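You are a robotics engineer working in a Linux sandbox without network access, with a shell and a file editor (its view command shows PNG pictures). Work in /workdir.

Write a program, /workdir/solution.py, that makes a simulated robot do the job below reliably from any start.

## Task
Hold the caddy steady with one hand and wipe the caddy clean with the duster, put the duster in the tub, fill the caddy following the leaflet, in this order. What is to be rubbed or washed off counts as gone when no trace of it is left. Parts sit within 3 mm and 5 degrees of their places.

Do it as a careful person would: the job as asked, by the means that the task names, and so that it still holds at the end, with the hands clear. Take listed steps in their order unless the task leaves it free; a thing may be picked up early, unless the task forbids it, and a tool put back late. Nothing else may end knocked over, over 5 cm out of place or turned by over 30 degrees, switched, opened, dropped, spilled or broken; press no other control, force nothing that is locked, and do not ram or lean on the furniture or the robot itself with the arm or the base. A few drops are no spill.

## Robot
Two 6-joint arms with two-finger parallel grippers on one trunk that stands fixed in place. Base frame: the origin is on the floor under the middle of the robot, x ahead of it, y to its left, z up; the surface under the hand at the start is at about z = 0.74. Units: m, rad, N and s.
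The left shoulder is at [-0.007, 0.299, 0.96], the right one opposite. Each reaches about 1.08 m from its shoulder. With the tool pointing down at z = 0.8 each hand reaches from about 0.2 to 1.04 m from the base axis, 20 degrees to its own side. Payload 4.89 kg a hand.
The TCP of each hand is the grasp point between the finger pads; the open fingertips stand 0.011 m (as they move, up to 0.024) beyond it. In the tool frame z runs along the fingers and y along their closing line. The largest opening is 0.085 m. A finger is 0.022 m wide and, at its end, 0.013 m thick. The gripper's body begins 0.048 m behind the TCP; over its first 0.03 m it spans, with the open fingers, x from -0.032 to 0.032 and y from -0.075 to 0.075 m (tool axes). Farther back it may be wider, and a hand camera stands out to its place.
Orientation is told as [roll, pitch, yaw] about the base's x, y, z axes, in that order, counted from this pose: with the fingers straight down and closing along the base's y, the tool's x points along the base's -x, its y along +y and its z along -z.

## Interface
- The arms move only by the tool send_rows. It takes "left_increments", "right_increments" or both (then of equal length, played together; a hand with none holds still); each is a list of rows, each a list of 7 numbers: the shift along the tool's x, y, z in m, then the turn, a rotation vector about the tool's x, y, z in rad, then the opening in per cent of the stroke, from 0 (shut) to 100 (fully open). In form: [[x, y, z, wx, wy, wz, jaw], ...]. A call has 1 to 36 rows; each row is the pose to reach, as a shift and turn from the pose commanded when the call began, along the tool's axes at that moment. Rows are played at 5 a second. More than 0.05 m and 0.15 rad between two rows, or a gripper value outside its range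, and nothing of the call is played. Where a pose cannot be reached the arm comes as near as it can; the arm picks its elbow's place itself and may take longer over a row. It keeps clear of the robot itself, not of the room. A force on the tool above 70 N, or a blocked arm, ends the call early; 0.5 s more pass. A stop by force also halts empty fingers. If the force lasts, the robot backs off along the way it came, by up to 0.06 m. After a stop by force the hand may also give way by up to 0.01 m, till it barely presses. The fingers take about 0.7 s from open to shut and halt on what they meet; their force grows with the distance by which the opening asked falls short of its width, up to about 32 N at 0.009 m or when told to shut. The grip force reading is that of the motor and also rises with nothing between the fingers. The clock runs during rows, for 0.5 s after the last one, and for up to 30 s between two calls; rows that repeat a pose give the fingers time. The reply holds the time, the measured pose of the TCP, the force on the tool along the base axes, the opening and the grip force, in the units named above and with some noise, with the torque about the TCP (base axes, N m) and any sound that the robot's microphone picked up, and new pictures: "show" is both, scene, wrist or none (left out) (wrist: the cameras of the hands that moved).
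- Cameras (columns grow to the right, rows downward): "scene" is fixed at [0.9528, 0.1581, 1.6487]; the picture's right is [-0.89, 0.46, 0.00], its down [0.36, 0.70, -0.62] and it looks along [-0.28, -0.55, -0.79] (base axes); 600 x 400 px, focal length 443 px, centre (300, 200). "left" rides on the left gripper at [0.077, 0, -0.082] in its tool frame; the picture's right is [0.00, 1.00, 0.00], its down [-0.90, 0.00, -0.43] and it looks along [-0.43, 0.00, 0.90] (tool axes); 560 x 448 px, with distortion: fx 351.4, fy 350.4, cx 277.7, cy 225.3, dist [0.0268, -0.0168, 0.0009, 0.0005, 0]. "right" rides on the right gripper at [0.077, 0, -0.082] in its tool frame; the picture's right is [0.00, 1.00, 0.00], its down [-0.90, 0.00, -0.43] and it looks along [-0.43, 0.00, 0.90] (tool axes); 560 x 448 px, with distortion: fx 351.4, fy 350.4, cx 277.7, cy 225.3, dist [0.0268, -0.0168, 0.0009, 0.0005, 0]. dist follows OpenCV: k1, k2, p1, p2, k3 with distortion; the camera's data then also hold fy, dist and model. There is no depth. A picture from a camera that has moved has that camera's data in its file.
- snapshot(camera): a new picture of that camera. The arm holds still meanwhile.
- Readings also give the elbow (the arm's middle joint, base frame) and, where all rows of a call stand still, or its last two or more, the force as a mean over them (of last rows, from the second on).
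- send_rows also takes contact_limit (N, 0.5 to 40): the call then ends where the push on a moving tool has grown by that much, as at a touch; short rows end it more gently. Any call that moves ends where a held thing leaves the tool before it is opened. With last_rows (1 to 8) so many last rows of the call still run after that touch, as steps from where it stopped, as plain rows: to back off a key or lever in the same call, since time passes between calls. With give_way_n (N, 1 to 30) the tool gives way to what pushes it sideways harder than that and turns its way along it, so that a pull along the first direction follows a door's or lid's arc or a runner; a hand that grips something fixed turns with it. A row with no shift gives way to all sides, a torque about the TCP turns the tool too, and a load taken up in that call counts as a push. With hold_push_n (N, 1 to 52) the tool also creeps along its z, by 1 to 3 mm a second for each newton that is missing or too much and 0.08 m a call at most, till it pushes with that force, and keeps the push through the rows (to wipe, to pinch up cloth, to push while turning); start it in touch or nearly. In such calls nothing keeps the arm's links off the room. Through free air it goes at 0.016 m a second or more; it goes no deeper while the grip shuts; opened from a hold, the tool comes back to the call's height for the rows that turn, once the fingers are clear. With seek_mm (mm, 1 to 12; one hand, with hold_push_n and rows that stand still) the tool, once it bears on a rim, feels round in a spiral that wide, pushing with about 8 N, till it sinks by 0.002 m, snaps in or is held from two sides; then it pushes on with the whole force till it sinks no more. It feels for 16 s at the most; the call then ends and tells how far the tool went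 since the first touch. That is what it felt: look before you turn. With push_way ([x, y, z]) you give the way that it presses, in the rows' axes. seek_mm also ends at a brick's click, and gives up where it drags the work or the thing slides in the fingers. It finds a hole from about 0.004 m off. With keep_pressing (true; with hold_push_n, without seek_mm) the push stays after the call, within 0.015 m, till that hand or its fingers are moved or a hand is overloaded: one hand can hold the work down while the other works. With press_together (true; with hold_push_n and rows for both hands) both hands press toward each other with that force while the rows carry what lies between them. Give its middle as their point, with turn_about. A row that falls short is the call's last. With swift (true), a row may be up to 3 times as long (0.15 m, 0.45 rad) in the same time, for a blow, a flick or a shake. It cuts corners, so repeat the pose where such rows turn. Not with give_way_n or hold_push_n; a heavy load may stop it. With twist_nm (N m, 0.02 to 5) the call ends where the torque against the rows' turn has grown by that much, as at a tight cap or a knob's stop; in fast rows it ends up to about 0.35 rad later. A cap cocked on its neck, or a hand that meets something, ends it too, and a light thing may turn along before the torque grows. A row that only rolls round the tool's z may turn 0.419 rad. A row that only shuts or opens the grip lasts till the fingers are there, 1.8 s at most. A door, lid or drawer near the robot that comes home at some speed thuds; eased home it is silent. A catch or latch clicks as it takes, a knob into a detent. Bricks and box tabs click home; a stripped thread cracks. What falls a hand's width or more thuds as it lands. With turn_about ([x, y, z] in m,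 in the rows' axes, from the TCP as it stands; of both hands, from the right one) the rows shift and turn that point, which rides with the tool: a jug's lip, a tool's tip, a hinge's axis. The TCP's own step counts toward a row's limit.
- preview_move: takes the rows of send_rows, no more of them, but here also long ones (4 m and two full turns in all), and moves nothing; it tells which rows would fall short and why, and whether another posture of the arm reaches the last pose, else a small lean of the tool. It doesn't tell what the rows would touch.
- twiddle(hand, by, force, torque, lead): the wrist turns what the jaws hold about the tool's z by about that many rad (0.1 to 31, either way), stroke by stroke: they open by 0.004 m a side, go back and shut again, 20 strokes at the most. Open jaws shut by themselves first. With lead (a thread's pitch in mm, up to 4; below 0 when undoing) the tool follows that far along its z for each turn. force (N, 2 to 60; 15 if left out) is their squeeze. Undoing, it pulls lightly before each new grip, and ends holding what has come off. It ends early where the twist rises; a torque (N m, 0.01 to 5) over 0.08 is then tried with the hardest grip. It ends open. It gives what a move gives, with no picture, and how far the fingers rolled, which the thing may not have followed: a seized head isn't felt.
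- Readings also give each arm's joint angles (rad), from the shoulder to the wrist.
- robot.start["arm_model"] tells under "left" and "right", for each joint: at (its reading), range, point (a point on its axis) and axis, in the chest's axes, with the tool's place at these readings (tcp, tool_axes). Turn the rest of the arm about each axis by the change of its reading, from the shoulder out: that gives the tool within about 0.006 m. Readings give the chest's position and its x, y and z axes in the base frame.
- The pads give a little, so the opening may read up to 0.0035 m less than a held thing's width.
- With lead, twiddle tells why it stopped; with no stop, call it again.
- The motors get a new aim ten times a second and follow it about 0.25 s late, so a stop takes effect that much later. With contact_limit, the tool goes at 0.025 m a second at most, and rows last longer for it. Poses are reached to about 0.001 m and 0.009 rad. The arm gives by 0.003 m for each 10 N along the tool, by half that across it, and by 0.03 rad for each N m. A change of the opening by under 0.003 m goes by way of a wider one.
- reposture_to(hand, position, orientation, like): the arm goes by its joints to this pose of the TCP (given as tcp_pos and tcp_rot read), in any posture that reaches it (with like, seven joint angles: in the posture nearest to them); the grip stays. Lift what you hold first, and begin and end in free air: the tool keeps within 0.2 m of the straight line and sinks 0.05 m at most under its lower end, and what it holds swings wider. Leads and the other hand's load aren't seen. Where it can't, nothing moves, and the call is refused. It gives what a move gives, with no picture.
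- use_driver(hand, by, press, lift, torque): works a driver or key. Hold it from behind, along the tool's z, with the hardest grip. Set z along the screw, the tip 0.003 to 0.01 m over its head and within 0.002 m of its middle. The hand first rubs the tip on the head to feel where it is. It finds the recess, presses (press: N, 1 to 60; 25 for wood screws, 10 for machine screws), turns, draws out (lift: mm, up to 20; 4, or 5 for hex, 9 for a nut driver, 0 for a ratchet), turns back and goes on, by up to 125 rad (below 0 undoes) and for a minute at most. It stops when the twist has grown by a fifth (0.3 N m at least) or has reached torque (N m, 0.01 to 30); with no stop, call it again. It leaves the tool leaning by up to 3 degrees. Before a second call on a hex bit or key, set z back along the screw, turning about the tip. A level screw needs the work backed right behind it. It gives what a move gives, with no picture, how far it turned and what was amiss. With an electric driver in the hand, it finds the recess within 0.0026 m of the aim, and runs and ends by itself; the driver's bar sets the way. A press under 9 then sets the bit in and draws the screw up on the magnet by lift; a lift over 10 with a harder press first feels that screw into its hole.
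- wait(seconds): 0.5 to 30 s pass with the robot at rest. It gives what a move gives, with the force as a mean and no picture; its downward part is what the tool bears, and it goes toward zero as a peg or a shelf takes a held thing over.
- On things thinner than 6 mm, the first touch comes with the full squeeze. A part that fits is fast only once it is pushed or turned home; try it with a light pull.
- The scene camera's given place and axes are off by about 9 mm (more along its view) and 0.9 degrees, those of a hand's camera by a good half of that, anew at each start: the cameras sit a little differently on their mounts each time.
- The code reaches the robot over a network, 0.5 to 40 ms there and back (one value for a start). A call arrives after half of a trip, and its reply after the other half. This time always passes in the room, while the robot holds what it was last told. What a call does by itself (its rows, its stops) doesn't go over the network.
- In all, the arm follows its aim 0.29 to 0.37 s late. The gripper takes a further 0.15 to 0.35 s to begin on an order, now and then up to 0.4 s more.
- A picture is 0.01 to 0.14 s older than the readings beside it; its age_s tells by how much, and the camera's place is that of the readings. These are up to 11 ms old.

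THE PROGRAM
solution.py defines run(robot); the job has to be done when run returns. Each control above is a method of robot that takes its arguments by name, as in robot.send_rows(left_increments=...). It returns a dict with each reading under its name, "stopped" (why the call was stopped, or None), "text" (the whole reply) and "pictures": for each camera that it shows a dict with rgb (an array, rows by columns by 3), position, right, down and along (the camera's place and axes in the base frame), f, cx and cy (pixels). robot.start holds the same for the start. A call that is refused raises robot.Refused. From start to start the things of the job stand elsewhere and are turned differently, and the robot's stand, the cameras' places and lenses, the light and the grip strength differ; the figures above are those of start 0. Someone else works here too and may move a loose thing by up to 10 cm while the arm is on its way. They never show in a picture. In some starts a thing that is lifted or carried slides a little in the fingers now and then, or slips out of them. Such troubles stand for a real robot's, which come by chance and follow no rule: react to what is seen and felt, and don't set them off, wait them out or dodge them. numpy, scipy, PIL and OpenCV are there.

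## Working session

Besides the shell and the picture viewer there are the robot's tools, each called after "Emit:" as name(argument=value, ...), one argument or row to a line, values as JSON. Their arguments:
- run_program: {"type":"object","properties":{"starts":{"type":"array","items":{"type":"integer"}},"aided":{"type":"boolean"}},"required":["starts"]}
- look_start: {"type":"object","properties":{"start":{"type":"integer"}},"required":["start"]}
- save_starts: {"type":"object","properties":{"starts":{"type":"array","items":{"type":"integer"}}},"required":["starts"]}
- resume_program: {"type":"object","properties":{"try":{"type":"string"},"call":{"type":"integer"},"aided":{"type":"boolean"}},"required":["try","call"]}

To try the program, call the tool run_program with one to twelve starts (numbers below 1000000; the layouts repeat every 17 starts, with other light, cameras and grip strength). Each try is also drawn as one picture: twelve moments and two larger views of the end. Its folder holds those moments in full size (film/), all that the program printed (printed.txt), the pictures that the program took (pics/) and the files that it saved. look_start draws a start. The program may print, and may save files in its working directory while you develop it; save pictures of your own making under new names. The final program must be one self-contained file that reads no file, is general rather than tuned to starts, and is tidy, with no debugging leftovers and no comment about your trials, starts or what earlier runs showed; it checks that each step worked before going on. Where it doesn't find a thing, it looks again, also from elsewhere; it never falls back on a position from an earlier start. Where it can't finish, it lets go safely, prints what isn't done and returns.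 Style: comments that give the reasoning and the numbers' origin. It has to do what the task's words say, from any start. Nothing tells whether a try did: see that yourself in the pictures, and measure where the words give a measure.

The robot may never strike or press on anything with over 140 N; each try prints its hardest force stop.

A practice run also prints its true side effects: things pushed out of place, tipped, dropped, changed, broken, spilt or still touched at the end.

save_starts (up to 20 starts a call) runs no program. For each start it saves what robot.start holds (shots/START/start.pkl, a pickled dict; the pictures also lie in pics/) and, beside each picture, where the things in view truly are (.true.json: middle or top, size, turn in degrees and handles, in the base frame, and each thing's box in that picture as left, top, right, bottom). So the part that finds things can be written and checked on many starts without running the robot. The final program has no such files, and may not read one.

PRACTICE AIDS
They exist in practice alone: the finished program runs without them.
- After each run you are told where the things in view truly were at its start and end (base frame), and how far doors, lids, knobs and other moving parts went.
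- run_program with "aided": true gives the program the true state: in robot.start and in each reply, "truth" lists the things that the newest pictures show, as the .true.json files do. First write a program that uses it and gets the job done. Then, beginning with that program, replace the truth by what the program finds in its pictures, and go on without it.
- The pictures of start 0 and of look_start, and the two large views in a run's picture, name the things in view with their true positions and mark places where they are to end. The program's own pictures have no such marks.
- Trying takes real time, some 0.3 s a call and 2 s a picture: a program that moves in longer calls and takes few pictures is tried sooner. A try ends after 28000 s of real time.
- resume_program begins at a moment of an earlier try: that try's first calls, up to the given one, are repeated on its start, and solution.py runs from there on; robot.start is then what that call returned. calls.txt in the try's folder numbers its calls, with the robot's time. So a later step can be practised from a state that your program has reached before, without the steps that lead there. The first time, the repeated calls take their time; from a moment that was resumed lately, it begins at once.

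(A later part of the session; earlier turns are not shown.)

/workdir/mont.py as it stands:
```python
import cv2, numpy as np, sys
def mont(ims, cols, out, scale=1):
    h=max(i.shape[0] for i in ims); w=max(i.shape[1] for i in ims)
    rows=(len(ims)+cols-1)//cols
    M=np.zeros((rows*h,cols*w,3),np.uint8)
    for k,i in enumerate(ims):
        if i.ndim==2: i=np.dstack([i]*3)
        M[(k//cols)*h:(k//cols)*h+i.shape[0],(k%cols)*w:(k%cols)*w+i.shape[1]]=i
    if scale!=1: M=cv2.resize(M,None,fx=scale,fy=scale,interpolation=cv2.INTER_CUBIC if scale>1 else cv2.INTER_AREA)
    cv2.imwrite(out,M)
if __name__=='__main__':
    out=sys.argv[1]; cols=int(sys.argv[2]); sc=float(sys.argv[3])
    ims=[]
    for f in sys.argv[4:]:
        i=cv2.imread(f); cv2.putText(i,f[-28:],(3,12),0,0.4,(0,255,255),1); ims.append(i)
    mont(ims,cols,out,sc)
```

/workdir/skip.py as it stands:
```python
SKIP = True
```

```bash
cd /workdir && for s in 1 2 3 6 7; do echo == $s; grep -E "check|Setback|reply|truth|plan|grip" runs/011_start$s/printed.txt | cut -c1-130; done
```

```text
== 1
[  78.1  126s c32]   plan right grip (-4.8 0.0 79.1 | 0.0 -14.0 0.0) flip (0.0 0.0 0.0 | 0.0 0.0 0.0)
[  86.7  138s c37]   grip 0 0.0566 21.5
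[  92.6  150s c40]   truth pocket divider off [ 0. -0.  0.] yaw 1.0 tilt 1
[  95.6  156s c42]   truth pocket divider off [-1. -0. -0.] yaw 1.0 tilt 1
[  98.2  163s c44]   truth pocket divider off [-1. -0. -0.] yaw 1.0 tilt 0
[ 101.4  169s c47]   truth pocket divider off [-1.  1. -0.] yaw 1.0 tilt 0
[ 109.9  181s c51]   grip 0.0635 0.0637 0.0
   check divider [-5.4 -0.2 -0. ] [ 0.   0.  -0.1] 0.76 0.96
[ 125.1  201s c58]   plan left grip (-7.4 0.0 78.3 | 0.0 -22.0 0.0) flip (0.0 0.0 0.0 | 0.0 0.0 0.0)
[ 134.2  212s c63]   grip 0 0.0565 21.1
[ 141.4  224s c67]   truth pocket divider off [-0. -0. -0.] yaw 1.0 tilt 0
[ 148.3  238s c70]   truth pocket divider off [-1. -0. -1.] yaw 1.0 tilt 2
[ 153.8  250s c72]   truth pocket divider off [ -0.   0. -10.] yaw 1.0 tilt 1
[ 157.2  257s c75]   truth pocket divider off [ -0.  -0. -12.] yaw 1.0 tilt 0
[ 163.7  270s c77]   truth pocket divider off [ 0. -0. -1.] yaw 1.0 tilt 0
[ 166.3  275s c79]   truth pocket divider off [ 0. -0. -1.] yaw 1.0 tilt 0
[ 171.3  285s c81]   truth pocket divider off [ 0. -1. -8.] yaw 1.0 tilt 0
[ 178.5  299s c84]   truth pocket divider off [ -0.  -0. -11.] yaw 1.0 tilt 1
[ 185.1  312s c86]   truth pocket divider off [ 0. -0.  1.] yaw 1.0 tilt 1
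Setback: the divider could not be lined up
== 2
[  78.2  111s c32]   plan right grip (-4.1 0.0 79.3 | 0.0 -12.0 0.0) flip (0.0 0.0 0.0 | 0.0 0.0 0.0)
[  86.9  122s c37]   grip 0 0.0562 37.1
[  92.6  132s c40]   truth pocket divider off [0. 0. 0.] yaw -13.0 tilt 0
[  95.8  138s c43]   truth pocket divider off [ 0. -1. -0.] yaw -13.0 tilt 0
[ 103.8  148s c47]   grip 0.0635 0.0636 0.1
   check divider [ 0.9 -0.4 -0. ] [ 0.   0.  -0.1] 1.0 0.62
[ 119.4  168s c54]   plan left grip (-6.7 0.0 78.5 | 0.0 -20.0 0.0) flip (0.0 0.0 0.0 | 0.0 0.0 0.0)
[ 128.3  178s c59]   grip 0 0.0564 36.5
[ 134.2  188s c62]   truth pocket divider off [1. 1. 0.] yaw -14.0 tilt 0
[ 137.4  194s c65]   truth pocket divider off [ 1. -0.  2.] yaw -13.0 tilt 2
[ 145.4  205s c69]   grip 0.0635 0.0635 0.0
   check divider [ 0.  0. -0.] [0.  0.  0.1] 1.0 0.41
[ 161.9  223s c75]   plan left grip (0.0 0.0 71.1 | 0.0 0.0 -90.0) flip (0.0 0.0 0.0 | 0.0 0.0 0.0)
[ 181.4  242s c82]   grip 0 0.0509 36.8
[ 186.5  250s c85]   truth tissue pack off [-0. -1. -0.] yaw -103.0 tilt 0
[ 189.5  255s c87]   truth tissue pack off [0. 0. 0.] yaw -103.0 tilt 0
[ 192.1  260s c89]   truth tissue pack off [1. 0. 1.] yaw -103.0 tilt 0
[ 195.1  266s c91]   truth tissue pack off [1. 0. 0.] yaw -103.0 tilt 0
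[ 197.7  271s c93]   truth tissue pack off [ 1. -0.  0.] yaw -103.0 tilt 0
[ 200.7  276s c95]   truth tissue pack off [-0. -1.  1.] yaw -103.0 tilt 0
[ 203.3  280s c97]   truth tissue pack off [ 1. -0.  0.] yaw -103.0 tilt 0
[ 206.4  286s c99]   truth tissue pack off [0. 0. 0.] yaw -103.0 tilt 0
Setback: the tissue pack could not be lined up
== 3
[  79.4  127s c32]   plan right grip (-4.8 0.0 79.1 | 0.0 -14.0 0.0) flip (0.0 0.0 0.0 | 0.0 0.0 0.0)
[  88.4  138s c37]   grip 0 0.0562 31.0
[  94.4  150s c40]   truth pocket divider off [ 0.  1. -0.] yaw -2.0 tilt 0
[  97.6  156s c43]   truth pocket divider off [ 1. -1.  1.] yaw -2.0 tilt 0
[ 105.6  168s c47]   grip 0.0635 0.0635 0.0
   check divider [ 0.  0. -0.] [ 0.   0.  -0.1] 1.0 0.28
[ 121.4  189s c54]   plan left grip (-6.7 0.0 78.5 | 0.0 -20.0 0.0) flip (0.0 0.0 0.0 | 0.0 0.0 0.0)
[ 130.1  201s c59]   grip 0 0.0565 30.7
[ 136.6  212s c62]   truth pocket divider off [-0. -0. -0.] yaw -2.0 tilt 0
[ 140.0  218s c65]   truth pocket divider off [ 1.  1. -2.] yaw -2.0 tilt 1
[ 145.4  230s c67]   truth pocket divider off [ 0.  0. -9.] yaw -2.0 tilt 0
[ 151.1  242s c69]   truth pocket divider off [  1.   0. -17.] yaw -2.0 tilt 0
[ 154.5  249s c72]   truth pocket divider off [  1.   0. -18.] yaw -3.0 tilt 1
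[ 157.5  255s c74]   truth pocket divider off [  1.   0. -16.] yaw -3.0 tilt 1
[ 160.2  260s c76]   truth pocket divider off [  1.   1. -16.] yaw -3.0 tilt 0
Setback: the divider could not be lined up
== 6
[  83.2  122s c36]   plan right grip (-6.1 0.0 78.7 | 0.0 -18.0 0.0) flip (0.0 0.0 0.0 | 0.0 0.0 0.0)
[  92.2  133s c41]   grip 0 0.0563 43.9
[  99.0  144s c44]   truth pocket divider off [-0.  0. -0.] yaw 8.0 tilt 0
[ 105.9  158s c47]   truth pocket divider off [-0.  1. -0.] yaw 8.0 tilt 0
[ 109.0  164s c49]   truth pocket divider off [-0. -1. -1.] yaw 8.0 tilt 0
[ 111.7  169s c51]   truth pocket divider off [-0. -0. -0.] yaw 8.0 tilt 0
[ 118.4  182s c54]   truth pocket divider off [-0. -0. -1.] yaw 9.0 tilt 0
[ 126.3  193s c58]   grip 0.0635 0.0633 0.0
   check divider [-4.8 -0.1 -0. ] [0.  0.  0.9] 0.82 0.96
[ 142.2  212s c65]   plan left grip (-6.7 0.0 78.5 | 0.0 -20.0 0.0) flip (0.0 0.0 0.0 | 0.0 0.0 0.0)
[ 151.6  223s c70]   grip 0 0.0561 43.7
[ 159.0  235s c74]   truth pocket divider off [-1.  0. -1.] yaw 8.0 tilt 0
[ 165.5  247s c77]   truth pocket divider off [ 0. -1.  1.] yaw 8.0 tilt 2
[ 177.1  264s c81]   grip 0.0635 0.0635 0.1
   check divider [-6.5 -0.3 -0. ] [ 0.   0.  -0.2] 0.6 0.94
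[ 194.8  283s c88]   plan left grip (0.0 0.0 71.1 | 0.0 0.0 -90.0) flip (0.0 0.0 0.0 | 0.0 0.0 0.0)
[ 213.2  301s c95]   grip 0 0.0514 44.0
[ 218.7  309s c98]   truth tissue pack off [-0. -0.  0.] yaw -81.0 tilt 0
[ 222.1  314s c101]   truth tissue pack off [1. 1. 0.] yaw -82.0 tilt 1
[ 230.0  324s c105]   grip 0.0575 0.0582 0.1
   check tissue pack [ 2.4  1.6 -0. ] [ 0.  0. -0.] 0.84 0.51
[ 245.5  341s c111]   plan left grip (0.0 0.0 26.4 | 0.0 0.0 -90.0) flip (0.0 0.0 0.0 | 0.0 0.0 0.0)
[ 263.5  357s c118]   grip 0 0.0602 43.3
[ 269.2  364s c121]   truth slotted lid off [ 0. -0.  1.] yaw -81.0 tilt 0
[ 272.5  369s c124]   truth slotted lid off [ 1. -1. -0.] yaw -81.0 tilt 0
[ 277.2  373s c127]   grip 0.067 0.067 0.1
   check lid [-0.2  0.6 -0. ] [0.  0.  0.1] 0.97 0.95
[ 292.9  389s c133]   plan right grip (-2.9 0.0 100.8 | 0.0 -8.0 0.0) flip (0.0 0.0 0.0 | 0.0 0.0 0.0)
[ 303.4  399s c138]   grip 0 0.0506 43.6
[ 308.7  407s c141]   truth toothpick pot off [-0.  1.  4.] yaw -81.0 tilt 0
[ 312.1  412s c144]   truth toothpick pot off [-0. -1.  5.] yaw -81.0 tilt 0
[ 321.4  422s c148]   grip 0.057999999999999996 0.0574 0.0
   check purple pot [-1.5 -1.4 -0. ] [ 0.  0. -0.] 0.78 0.89
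[ 337.1  436s c155]   plan left grip (0.0 0.0 101.0 | 0.0 0.0 0.0) flip (0.0 0.0 0.0 | 0.0 0.0 0.0)
[ 347.1  446s c160]   grip 0 0.051 43.5
[ 352.3  455s c163]   truth stirrer pot off [0. 0. 5.] yaw -81.0 tilt 1
[ 355.7  461s c166]   truth stirrer pot off [-1.  0.  5.] yaw -81.0 tilt 0
[ 364.9  471s c170]   grip 0.057999999999999996 0.0574 0.0
   check orange pot [-0.3 -0.6 -0. ] [ 0.  0. -0.] 0.7 0.92
[ 378.7  488s c176]   plan left grip (-7.9 0.0 99.5 | 0.0 -22.0 0.0) flip (0.0 0.0 0.0 | 0.0 0.0 0.0)
[ 398.0  503s c183]   grip 0 0.0506 44.0
[ 405.4  513s c187]   truth sugar pot off [-1. -0.  5.] yaw -81.0 tilt 0
[ 412.5  525s c190]   truth sugar pot off [-0. -0.  5.] yaw -81.0 tilt 0
[ 426.2  541s c194]   grip 0.057999999999999996 0.0577 0.0
   check green pot [-0.9 -2.8 -0. ] [ 0.  0. -0.] 0.81 0.92
== 7
[  81.2  133s c36]   plan right grip (-4.1 0.0 79.3 | 0.0 -12.0 0.0) flip (0.0 0.0 0.0 | 0.0 0.0 0.0)
[  89.9  145s c41]   grip 0 0.0569 24.0
[  96.2  157s c44]   truth pocket divider off [0. 1. 0.] yaw 17.0 tilt 0
[  99.2  163s c46]   truth pocket divider off [ 0.  0. -0.] yaw 17.0 tilt 0
[ 101.8  169s c48]   truth pocket divider off [ 1. -0. -0.] yaw 17.0 tilt 0
[ 104.9  175s c51]   truth pocket divider off [ 0. -0. -1.] yaw 17.0 tilt 0
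[ 112.7  186s c55]   grip 0.0635 0.0635 0.0
   check divider [-0.  -0.2 -0. ] [ 0.   0.  -0.4] 1.0 0.29
[ 128.6  206s c62]   plan left grip (-6.7 0.0 78.5 | 0.0 -20.0 0.0) flip (0.0 0.0 0.0 | 0.0 0.0 180.0)
[ 137.3  217s c67]   grip 0 0.0565 23.9
[ 144.7  229s c71]   truth pocket divider off [ 1. -1. -0.] yaw -163.0 tilt 0
[ 147.9  235s c74]   truth pocket divider off [ 1.  0. -0.] yaw -163.0 tilt 0
[ 150.9  241s c76]   truth pocket divider off [0. 1. 0.] yaw -163.0 tilt 0
[ 153.5  247s c78]   truth pocket divider off [ 0.  1. -0.] yaw -163.0 tilt 0
[ 156.8  254s c81]   truth pocket divider off [ 0.  1. -0.] yaw -164.0 tilt 0
[ 159.8  259s c83]   truth pocket divider off [ 1.  1. -0.] yaw -164.0 tilt 0
[ 162.3  264s c85]   truth pocket divider off [ 1.  1. -0.] yaw -164.0 tilt 0
[ 165.2  270s c87]   truth pocket divider off [ 1.  1. -1.] yaw -164.0 tilt 0
[ 167.8  275s c89]   truth pocket divider off [ 1.  1. -1.] yaw -164.0 tilt 1
[ 170.9  281s c92]   truth pocket divider off [ 0.  1. -1.] yaw -163.0 tilt 0
[ 173.8  286s c94]   truth pocket divider off [ 0.  1. -0.] yaw -163.0 tilt 0
Setback: the divider could not be lined up
```

```bash
cd /workdir; ls; cat build.sh; wc -l p*.py dev.py skip.py lv.py; cat p1_vision.py
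```

```text
__pycache__
base.py
build.sh
col.py
dev.py
dm.py
e1.py
e2.py
e3.py
e4.py
geo.py
kin.py
leaf.py
lv.py
m1.py
m2.py
m3.py
mont.py
my
p1_vision.py
p2_arm.py
p3_job.py
pics
runs
shots
skip.py
solution.py
start0
t1.py
t10.py
t11.py
t2.py
t3.py
t4.py
t5.py
t6.py
t7.py
t8.py
t9.py
tab.py
#!/bin/sh
# build.sh [extra files]: the program, with development wrappers appended
cd /workdir && cat p1_vision.py p2_arm.py p3_job.py "$@" > solution.py && python3 -m py_compile solution.py
  500 p1_vision.py
  213 p2_arm.py
  599 p3_job.py
   73 dev.py
    1 skip.py
   36 lv.py
 1422 total
"""Wipe the tissue caddy, put the duster in the tub and fill the caddy.

The leaflet's steps are: two dividers into the slots of the front compartment,
the tissue pack into the rear one, the slotted lid over it, and last the pots:
seen from the front, green on the left, orange in the middle, purple on the right.

Things are found by matching their outlines in the hand cameras' pictures, after
each camera's mount has been calibrated on the caddy. Every thing is looked at
again just before it is gripped, in the hand, and after it has been set down.

A pose is a 4 x 4 matrix. A thing's frame has its origin in the middle of its
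underside, y along its length and z up; the caddy's x points from front to rear.
Lengths are in m. Sizes were measured on the things with the hand cameras.
"""
from functools import partial
from itertools import chain, product, starmap

import cv2
import numpy as np
from scipy import fft
from scipy.ndimage import gaussian_filter1d
from scipy.spatial.transform import Rotation

TABLE = 0.740           # height of the work surface, from the task
TRAY_FLOOR = 0.005      # the trays' floors over the table
CADDY_FLOOR = 0.0035
RIM = 0.082             # the caddy's height
FRONT_WALL = -0.0625    # x of the caddy's soiled outer face
POCKET_X = -0.0306      # middle of the front compartment
REAR_X = 0.0317         # middle of the rear compartment
MIDDLE_WALL = 0.0011
SLOT_Y = 0.037
POCKET_Y = 0.0742       # half way between a divider and the end wall
UP = np.array([0.0, 0.0, 1.0])


# ------------------------------------------------------------------ geometry

def turn(vector):
    return Rotation.from_rotvec(vector).as_matrix()


def turn_of(matrix):
    return Rotation.from_matrix(matrix[:3, :3]).as_rotvec()


def pose(position=(0, 0, 0), axes=np.eye(3)):
    result = np.eye(4)
    result[:3, :3], result[:3, 3] = axes, position
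    return result


def upright(x, y, z, yaw=0.0):
    return pose((x, y, z), turn(UP * yaw))


def shifted(frame, shift):
    return pose(frame[:3, 3] + shift, frame[:3, :3])


def inverse(frame):
    return np.linalg.inv(frame)


def apply(frame, points):
    return np.asarray(points) @ frame[:3, :3].T + frame[:3, 3]


def yaw_of(frame):
    return np.arctan2(-frame[0, 1], frame[1, 1])


def wrap(angle, period=2 * np.pi):
    return (angle + period / 2) % period - period / 2


def length(vector):
    return float(np.linalg.norm(vector))


def apart(a, b):
    """Level distance between two poses."""
    return length(a[:2, 3] - b[:2, 3])


def bearing(vector):
    return np.arctan2(vector[1], vector[0])


def lattice(boxes, count):
    """Points spread through boxes, each given by its lowest and highest corner."""
    steps = np.stack(np.meshgrid(*[np.linspace(0, 1, count)] * 3), -1).reshape(-1, 3)
    return np.vstack([low + steps * (high - low) for low, high in boxes])


# -------------------------------------------------------------------- shapes

# Hue (degrees), its tolerance and the least saturation in the plane of
# log(red / green) and log(blue / green), counted from the table's grey.
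HUES = {'red': (-12, 22, 0.55), 'wood': (-66, 14, 0.3), 'orange': (-54, 16, 0.65),
        'teal': (163, 22, 0.14), 'green': (-137, 30, 0.35), 'purple': (58, 28, 0.3),
        'blue': (111, 13, 0.17)}

# An ink is a mix of red, green and blue that is higher inside an edge than outside it.
LIGHT, WHITE = (0.33, 0.33, 0.33), (1, 0, 0)
INKS = {'red': (1, -1, 0), 'wood': (1, 0, -1), 'orange': (1, -0.4, -0.6),
        'teal': (-1, 0.7, 0.5), 'green': (-0.7, 1, -0.3), 'purple': (0.4, -1, 0.6)}


def segment(a, b, outward, ink, spacing=0.005):
    """Edge samples, a row each: point, tangent, outward direction, ink."""
    a, b = np.array(a, float), np.array(b, float)
    count = max(2, round(length(b - a) / spacing))
    points = a + (b - a) * (np.arange(count)[:, None] + 0.5) / count
    return np.hstack([points, np.tile([*(b - a) / length(b - a), *outward, *ink], (count, 1))])


def arc(y, z, radius, start, end, side, ink):
    count = max(3, round(abs(end - start) * radius / 0.003))
    angle = start + (end - start) * (np.arange(count) + 0.5) / count
    c, s, o = np.cos(angle), np.sin(angle), np.zeros(count)
    return np.c_[radius * c, y + radius * s, o + z, -s, c, o, side * c, side * s, o,
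                 np.tile(ink, (count, 1))]


def rectangle(x0, x1, y, z, corner, side, ink, spacing=0.005):
    """A level rectangle without its corners; side is -1 for a hole."""
    return np.vstack([
        segment((x0, corner - y, z), (x0, y - corner, z), (-side, 0, 0), ink, spacing),
        segment((x1, corner - y, z), (x1, y - corner, z), (side, 0, 0), ink, spacing),
        segment((x0 + corner, -y, z), (x1 - corner, -y, z), (0, -side, 0), ink, spacing * 0.6),
        segment((x0 + corner, y, z), (x1 - corner, y, z), (0, side, 0), ink, spacing * 0.6)])


def oval(radius, y, z, side, ink):
    y -= radius
    return np.vstack([segment((-radius, -y, z), (-radius, y, z), (-side, 0, 0), ink),
                      segment((radius, -y, z), (radius, y, z), (side, 0, 0), ink),
                      arc(y, z, radius, 0, np.pi, side, ink),
                      arc(-y, z, radius, np.pi, 2 * np.pi, side, ink)])


class Shape:
    """A thing's size, colour, height over the table at rest, and the edges of its top.

    `boxes` (lowest and highest corner of each) make up its body.
    """
    is_round = False

    def __init__(self, size, colour, foot, top, boxes=None):
        self.size, self.colour, self.foot, self.top = np.array(size), colour, foot, top
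        self.height = size[2]
        self.boxes = np.array(boxes or [(self.size * (-0.5, -0.5, 0), self.size * (0.5, 0.5, 1))])

    def edges(self, eye):
        """The edges that show from a point given in the thing's frame."""
        return self.top


class Block(Shape):
    """A box whose level and upright edges are rounded by `radii`, with `marks` on its top."""

    def __init__(self, size, colour, foot, radii, marks=np.zeros((0, 12)), stand=0.0):
        x, y, z = np.array(size) * (0.5, 0.5, 1) - 0.3 * radii[0]
        self.radii, self.marks, self.stand = radii, marks, stand
        self.spacing = max(0.003, size[1] / 40)
        super().__init__(size, colour, foot, np.vstack([
            rectangle(-x, x, y, z, radii[1], 1, INKS[colour], self.spacing), marks]))

    def edges(self, eye):
        """The marks and the outline: where the line of sight grazes a rounded edge."""
        found = [self.marks]
        for plane, k in (([1, 2], 0), ([0, 2], 1), ([0, 1], 2)):
            radius, corner = self.radii[::-1] if k == 2 else self.radii
            along = np.eye(3)[k] * (self.size[k] / 2 - corner - 0.002)
            for signs in product((1, -1), repeat=2):
                axis, outward = UP * self.height / 2, np.zeros(3)
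                axis[plane] += (self.size[plane] / 2 - radius) * signs
                a, b = (eye - axis)[plane] * signs
                if (a > radius) != (b > radius) and along[k] > 0.002:
                    angle = np.arctan2(b, a) + np.sign(a - b) * np.arccos(radius / np.hypot(a, b))
                    outward[plane] = np.array([np.cos(angle), np.sin(angle)]) * signs
                    point = axis + radius * outward
                    found.append(segment(point - along, point + along, outward,
                                         INKS[self.colour], self.spacing))
        found = np.vstack(found)
        # A stand hides the foot this far to either side of the middle.
        return found[(found[:, 2] > 0.002) | (np.abs(found[:, 1]) >= self.stand)]


class Pot(Shape):
    is_round = True
    RADIUS, BORE = 0.0255, 0.0231

    def __init__(self, colour):
        rim = [arc(0, 0.095, radius, 0, 2 * np.pi, side, INKS[colour])
               for radius, side in ((self.RADIUS, 1), (self.BORE, -1))]
        boxes = [((-x, -y, 0), (x, y, z)) for x, y, z in (
            (self.RADIUS, 0.01, 0.095), (0.01, self.RADIUS, 0.095), (0.019, 0.019, 0.105))]
        super().__init__((0.051, 0.051, 0.095), colour, TRAY_FLOOR, np.vstack(rim), boxes)

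    def edges(self, eye):
        """The rim but for what the sticks hide, the two flanks and the near side of the foot."""
        distance, ink = length(eye[:2]), INKS[self.colour]
        if distance < 1.3 * self.RADIUS:
            return self.top
        towards, spread = bearing(eye), np.arccos(self.RADIUS / distance)
        steep = distance < 0.2 * (eye[2] - self.height)
        found = [self.top[steep | (self.top[:, :2] @ eye[:2] > -0.3 * self.RADIUS * distance)],
                 arc(0, 0.001, self.RADIUS, towards - spread, towards + spread, 1, ink)]
        for angle in (towards - spread, towards + spread):
            out = np.array([np.cos(angle), np.sin(angle), 0])
            found.append(segment(out * self.RADIUS + UP * 0.004,
                                 out * self.RADIUS + UP * 0.092, out, ink, 0.004))
        return np.vstack(found)


CADDY = Shape((0.125, 0.224, RIM), None, 0.0, np.vstack([
    rectangle(-0.0625, 0.0625, 0.112, RIM, 0.008, 1, LIGHT),
    rectangle(-0.0597, -0.0015, 0.1092, RIM, 0.006, -1, LIGHT),
    rectangle(0.0036, 0.0597, 0.1092, RIM, 0.006, -1, LIGHT)]),
    [((x0, -0.112, 0), (x1, 0.112, RIM))
     for x0, x1 in ((-0.0625, -0.0597), (-0.0015, 0.0036), (0.0597, 0.0625))]
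    + [((-0.0625, y, 0), (0.0625, y + 0.0028, RIM)) for y in (-0.112, 0.1092)])
TUB = Block((0.140, 0.220, 0.053), 'red', 0.0, (0.002, 0.020))
DIVIDER = Block((0.005, 0.0565, 0.076), 'wood', TRAY_FLOOR, (0.0005, 0.0005), stand=0.019)
PACK = Block((0.0505, 0.1956, 0.066), 'teal', TRAY_FLOOR, (0.004, 0.004),
             oval(0.0114, 0.0711, 0.0662, 1, WHITE))
LID = Shape((0.060, 0.224, 0.015), 'wood', 0.0125, np.vstack([
    rectangle(-0.030, 0.030, 0.112, 0.015, 0.008, 1, INKS['wood']),
    oval(0.011, 0.071, 0.015, -1, INKS['wood'])]))
# The duster as it hangs from a pinch in its middle; it has no outline to be matched.
DUSTER = Shape((0.08, 0.08, 0.10), 'blue', 0.0, None)


class Thing:
    """A thing of the job and where it was last seen."""

    def __init__(self, name, shape):
        self.name, self.shape = name, shape
        self.pose = None
        self.inside = False     # it has been put into the caddy


# -------------------------------------------------------------------- vision

class View:
    """One picture with its camera, and the bodies (owner, pose, boxes) that stood in it."""

    def __init__(self, picture, mount=None, bodies=()):
        u, _, vt = np.linalg.svd(np.array([picture[k] for k in ('right', 'down', 'along')]).T)
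        self.camera, self.bodies = pose(picture['position'], u @ vt), bodies
        self.rough = mount is None      # the camera's mount has not been calibrated
        if not self.rough:
            self.camera = self.camera @ mount
        self.focal = np.array([picture['f'], picture.get('fy', picture['f'])])
        self.centre = np.array([picture['cx'], picture['cy']])
        self.lens = np.array(picture.get('dist', np.zeros(5)), float)
        rgb = np.asarray(picture['rgb'], np.float32)
        # White balance on the greys (table, caddy, wall), sought round the lamps' warm tint.
        logs = np.log(rgb[::4, ::4].reshape(-1, 3) + 4)
        logs = logs[(logs[:, 1] >= np.median(logs[:, 1])) & (logs.max(1) < np.log(250))]
        tints, tint = logs - logs[:, 1:2], np.array([0.08, 0.0, -0.18])
        for radius in (0.22, 0.12):
            grey = np.linalg.norm(tints - tint, axis=1) < radius
            if grey.sum() > 200:
                tint = np.median(tints[grey], axis=0)
        self.grey = float(np.exp(np.median(logs[grey, 1]))) if grey.any() else 130.0
        self.rgb = (rgb * np.exp(-tint)).astype(np.float32)
        logs = np.log(cv2.GaussianBlur(self.rgb, (0, 0), 0.7) + 4)
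        a, b = logs[..., 0] - logs[..., 1], logs[..., 2] - logs[..., 1]
        self.hue, self.saturation = np.degrees(np.arctan2(b, a)), np.hypot(a, b)

    def project(self, points, camera=None):
        local = apply(inverse(self.camera if camera is None else camera), points)
        # Points far out of view are kept where the lens model still holds.
        flat = np.clip(local[..., :2] / np.maximum(local[..., 2:], 0.005), -1.5, 1.5)
        x, y = flat[..., 0], flat[..., 1]
        r, (k1, k2, p1, p2, _) = x * x + y * y, self.lens
        gain = 1 + k1 * r + k2 * r * r
        bent = np.stack([x * gain + 2 * p1 * x * y + p2 * (r + 2 * x * x),
                         y * gain + p1 * (r + 2 * y * y) + 2 * p2 * x * y], -1)
        return bent * self.focal + self.centre

    def frames(self, pixels, margin=4):
        size = np.array(self.hue.shape[::-1])
        return ((pixels >= margin) & (pixels < size - 1 - margin)).all(-1)

    def shows(self, points, thing):
        """Which of the thing's points are in the picture and not behind another body."""
        free = self.frames(self.project(points))
        for owner, frame, boxes in self.bodies:
            if owner is not thing:
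                eye = apply(inverse(frame), self.camera[:3, 3])
                rays = apply(inverse(frame), points) - eye + 1e-12
                # Where each ray crosses each box's faces; the boxes are grown by 1 mm.
                cuts = (boxes + [[-0.001], [0.001]] - eye) / rays[:, None, None]
                enter, leave = cuts.min(2).max(2), cuts.max(2).min(2)
                free &= ~((enter < leave) & (enter < 1) & (leave > 0)).any(1)
        return free

    def colour(self, name):
        """For each pixel, from 0 to 1, how well it has this colour."""
        hue, tolerance, least = HUES[name]
        off = np.abs(wrap(self.hue - hue, 360)) / tolerance
        return (np.clip(3 - 2.5 * off, 0, 1) * np.clip(3 * self.saturation / least - 2, 0, 1)
                * (self.rgb.max(2) > 14))

    def flatten(self, image, grid):
        """The image at a grid of points in space, and which of them are in the picture."""
        pixels = self.project(grid).astype(np.float32)
        return cv2.remap(image.astype(np.float32), pixels, None, cv2.INTER_LINEAR,
                         borderMode=cv2.BORDER_REPLICATE), self.frames(pixels)


def level_grid(middle, radius, z, step):
    ticks = np.arange(-radius, radius + step / 2, step)
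    x, y = np.meshgrid(middle[0] + ticks, middle[1] + ticks)
    return np.dstack([x, y, np.full_like(x, z)])


def candidates(view, shape, z, middle, radius, count):
    """Upright poses at height z where the outline of the shape's top matches best.

    The picture is laid flat at the height of the top, so that the outline has its
    true size, and the direction of its gradient is correlated with the outline's.
    """
    step = 0.0025 if radius > 0.3 or shape.size[1] > 0.1 else 0.0015
    half = int(length(shape.size[:2]) / 2 / step) + 2
    grid = level_grid(middle, radius + half * step, z + shape.height, step)
    if shape.colour is None:    # the caddy's rim is a thin light line on grey
        flat, seen = view.flatten(np.log(view.rgb.mean(2) + 12) * (view.saturation < 0.3), grid)
        flat = np.minimum(cv2.morphologyEx(flat, cv2.MORPH_TOPHAT, np.ones((7, 7), np.uint8)), 0.3)
    else:
        strength = np.ptp(view.rgb, axis=2) / view.grey
        flat, seen = view.flatten(view.colour(shape.colour) * strength, grid)
    flat = cv2.GaussianBlur(flat, (0, 0), 0.8)
    gradient = (cv2.Sobel(flat, cv2.CV_32F, 1, 0) + 1j * cv2.Sobel(flat, cv2.CV_32F, 0, 1)) / 8
    gradient *= seen / (np.abs(gradient) + 0.02)
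    spectrum = fft.fft2(gradient.astype(np.complex64), [fft.next_fast_len(len(flat))] * 2)
    points, inward = shape.top[:, :2] @ (1, 1j) / step, -shape.top[:, 6:8] @ (1, 1j)
    inward[(shape.top[:, 9:] == WHITE).all(1)] *= -1    # white is a hole in the colour
    # The ends count as much as the sides, or the outline would slide along its length.
    end = np.abs(inward.imag) > np.abs(inward.real)
    inward /= 2 * np.where(end, end.sum(), (~end).sum())
    best, best_yaw = np.full(flat.shape, -1.0, np.float32), np.zeros(flat.shape)
    yaws = 1 if shape.is_round else int(np.pi * half / 2.5)
    for yaw in np.arange(yaws) * np.pi / yaws:
        kernel, turned = np.zeros_like(spectrum), (points * np.exp(1j * yaw)).round()
        np.add.at(kernel, (turned.imag.astype(int), turned.real.astype(int)),
                  inward * np.exp(1j * yaw))
        score = fft.ifft2(spectrum * fft.fft2(kernel).conj()).real[:len(flat), :len(flat)]
        best_yaw[score > best] = yaw
        best = np.maximum(best, score)
    best[np.linalg.norm(grid[..., :2] - middle[:2], axis=2) > radius] = -1
    found = []
    for _ in range(count):
        v, u = np.unravel_index(best.argmax(), best.shape)
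        if best[v, u] < 0.1:
            break
        found.append(upright(*grid[v, u, :2], z, best_yaw[v, u]))
        cv2.circle(best, (int(u), int(v)), int(0.02 / step), -1, -1)
    return found


def find_edges(view, camera, edges, frame, reach):
    """Seek each edge sample across its direction, up to `reach` pixels from where it should be.

    Returns the pixels found, the directions searched, and which samples were found.
    """
    points = apply(frame, edges[:, :3])
    pixels = view.project(points, camera)
    tangent = view.project(points + 1e-3 * edges[:, 3:6] @ frame[:3, :3].T, camera) - pixels
    tangent /= np.linalg.norm(tangent, axis=1, keepdims=True) + 1e-9
    outward = view.project(points + 1e-2 * edges[:, 6:9] @ frame[:3, :3].T, camera) - pixels
    normal = tangent[:, ::-1] * (-1, 1)
    normal *= np.where((normal * outward).sum(1) < 0, -1, 1)[:, None]
    across, along = np.arange(-reach - 2.5, reach + 2.6, 0.5), np.arange(-2, 3) * 1.2
    probes = (pixels[:, None, None] + normal[:, None, None] * across[:, None, None]
              + tangent[:, None, None] * along[:, None]).reshape(len(edges), -1, 2)
    profile = cv2.remap(view.rgb, probes.astype(np.float32), None, cv2.INTER_CUBIC,
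                        borderMode=cv2.BORDER_REPLICATE)
    profile = profile.reshape(len(edges), len(across), len(along), 3).mean(2)
    slope = -2 * gaussian_filter1d((profile * edges[:, None, 9:]).sum(2), 1.3, axis=1, order=1)
    contrast = slope / (profile.max(2).mean(1, keepdims=True) + 15)
    peak = (slope > np.roll(slope, 1, 1)) & (slope >= np.roll(slope, -1, 1))
    # A fall of 1.2 % a pixel stands clear of the grain; near and strong edges are preferred.
    worth = (peak & (np.abs(across) <= reach) & (contrast > 0.012)) * np.minimum(contrast, 0.12)
    worth = worth * np.exp(-(across / reach) ** 2)
    rows, i = np.arange(len(edges)), worth.argmax(1).clip(1, len(across) - 2)
    a, b, c = slope[rows, i - 1], slope[rows, i], slope[rows, i + 1]
    offset = across[i] + np.clip(0.25 * (a - c) / np.minimum(a - 2 * b + c, -1e-9), -0.5, 0.5)
    return pixels + normal * offset[:, None], normal, worth[rows, i] > 0


class Fit:
    """A thing's pose as fitted to its edges in one or more views.

    `slack` is how far the pose may be off along and about the axes of `pivot`
    (standard deviations; 0 holds it). With `mount_slack` the camera's mount is fitted
    too, beginning from the edges at the `seeds`, one pose for each view.
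    `support` is the share of the edge samples in view that lie on an edge of the picture
    (a geometric mean over the edges' directions, so that ends count as much as sides),
    `share` that of all samples that are in view, and `worth` joins them with the colour.
    """

    def __init__(self, views, thing, guess, slack, pivot=None, reach=10,
                 mount_slack=(0,) * 6, seeds=None):
        pivot = guess if pivot is None else pivot
        slack = np.array([*slack, *mount_slack], float)
        free, state = np.flatnonzero(slack), np.zeros(12)

        def unpack(values):
            return (pivot @ pose(values[:3], turn(values[3:6])) @ inverse(pivot) @ guess,
                    pose(values[6:9], turn(values[9:])))

        def misses(values):
            frame, mount = unpack(values)
            return [((view.project(apply(frame, points), view.camera @ mount) - pixels)
                     * normal).sum(1) for view, (points, pixels, normal) in zip(views, matches)]

        for reach in [r for r in (24, 16, 10, 6, 4) if r <= reach] + [3, 2, 2]:
            frame, mount = unpack(state)
            matches, tallies = [], []
            for view, seed in zip(views, seeds or [frame] * len(views)):
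                camera = view.camera @ mount
                edges = thing.shape.edges((inverse(seed) @ camera)[:3, 3])
                showing = view.shows(apply(seed, edges[:, :3]), thing)
                pixels, normal, found = find_edges(view, camera, edges, seed, reach)
                found &= showing
                matches.append((edges[found, :3], pixels[found], normal[found]))
                ways = np.abs(edges[:, 3:6]).argmax(1)
                tallies.append((np.bincount(ways[showing], minlength=3), ways[found]))
            scale = 20 if seeds else max(0.5, reach / 4)
            for _ in range(3):      # Gauss-Newton with Cauchy weights against stray edges
                miss = np.concatenate(misses(state))
                jacobian = np.array([(np.concatenate(misses(state + 1e-6 * np.eye(12)[i])) - miss)
                                     / 1e-6 for i in free]).T
                weight = 1 / (1 + (miss / scale) ** 2)
                stiffness = jacobian.T * weight @ jacobian + np.diag(slack[free] ** -2)
                state[free] -= np.linalg.solve(
                    stiffness, jacobian.T @ (weight * miss) + state[free] / slack[free] ** 2)
            seeds = None
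        self.pose, self.mount = unpack(state)
        supports = []
        for view, miss, (shown, ways) in zip(views, misses(state), tallies):
            # A pixel, or from close by the 0.4 mm to which the shapes are known.
            distance = length(apply(self.pose, UP * thing.shape.height) - view.camera[:3, 3])
            good = np.bincount(ways[np.abs(miss) < max(1, 0.0004 * view.focal[0] / distance)],
                               minlength=3)
            shares = good[shown >= 6] / shown[shown >= 6]
            supports.append(shares.prod() ** (1 / len(shares)) if len(shares) else 0.0)
        self.support = min(supports)
        self.share = sum(shown) / len(edges)
        self.colour = colour_share(views[-1], thing, self.pose)
        self.worth = self.support * min(1.0, self.share / 0.25) * min(1.0, self.colour + 0.4)
        # How well the edges pin the position down, for a pixel of noise on each.
        self.spread = np.sqrt(np.diag(np.linalg.inv(stiffness))[free < 3].max(initial=0))


def colour_share(view, thing, frame):
    """How much of the top's border has the thing's colour."""
    shape = thing.shape
    edges = shape.top[(shape.top[:, 9:] != WHITE).any(1)]
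    points = apply(frame, edges[:, :3] - 0.0012 * edges[:, 6:9])
    u, v = view.project(points[view.shows(points, thing)]).round().astype(int).T
    match = view.colour(shape.colour) if shape.colour else view.saturation < 0.25
    return float(match[v, u].mean()) if len(u) else 0.0


def measure(view, thing, guess):
    """Fit a thing that stands upright.

    Its height is left open if the camera is not calibrated, or if the thing
    does not fit at the height guessed: it may have left its tray for the table.
    """
    if view.rough:
        return Fit([view], thing, guess, (0.01, 0.01, 0.005, 0.01, 0.01, 0.1))
    fit = Fit([view], thing, guess, (0.01, 0.01, 0, 0, 0, 0.1))
    if fit.worth < 0.7 and thing.shape.foot:
        free = Fit([view], thing, guess, (0.01, 0.01, 0.005, 0, 0, 0.1))
        if free.worth > fit.worth + 0.1:
            return free
    return fit


def detect(view, thing, middle, radius, count):
    """Fits of the thing, standing upright within `radius` of `middle`, the best first."""
    # From close by, a mount that is 5 mm off changes the outline's size too much for one height.
    rises = (0, -0.005, 0.005) if view.rough and radius < 0.2 else (0,)
    fits = []
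    for rise in rises:
        z = TABLE + thing.shape.foot + rise
        for guess in candidates(view, thing.shape, z, middle, radius, count):
            # An outline is the same both ways round: the front faces the robot, as it did.
            yaw = bearing(guess[:3, 3]) if thing.pose is None else yaw_of(thing.pose)
            if not thing.shape.is_round:
                yaw += wrap(yaw_of(guess) - yaw, np.pi)
            fits.append(measure(view, thing, upright(*guess[:3, 3], yaw)))
    return sorted(fits, key=lambda fit: -fit.worth)
```

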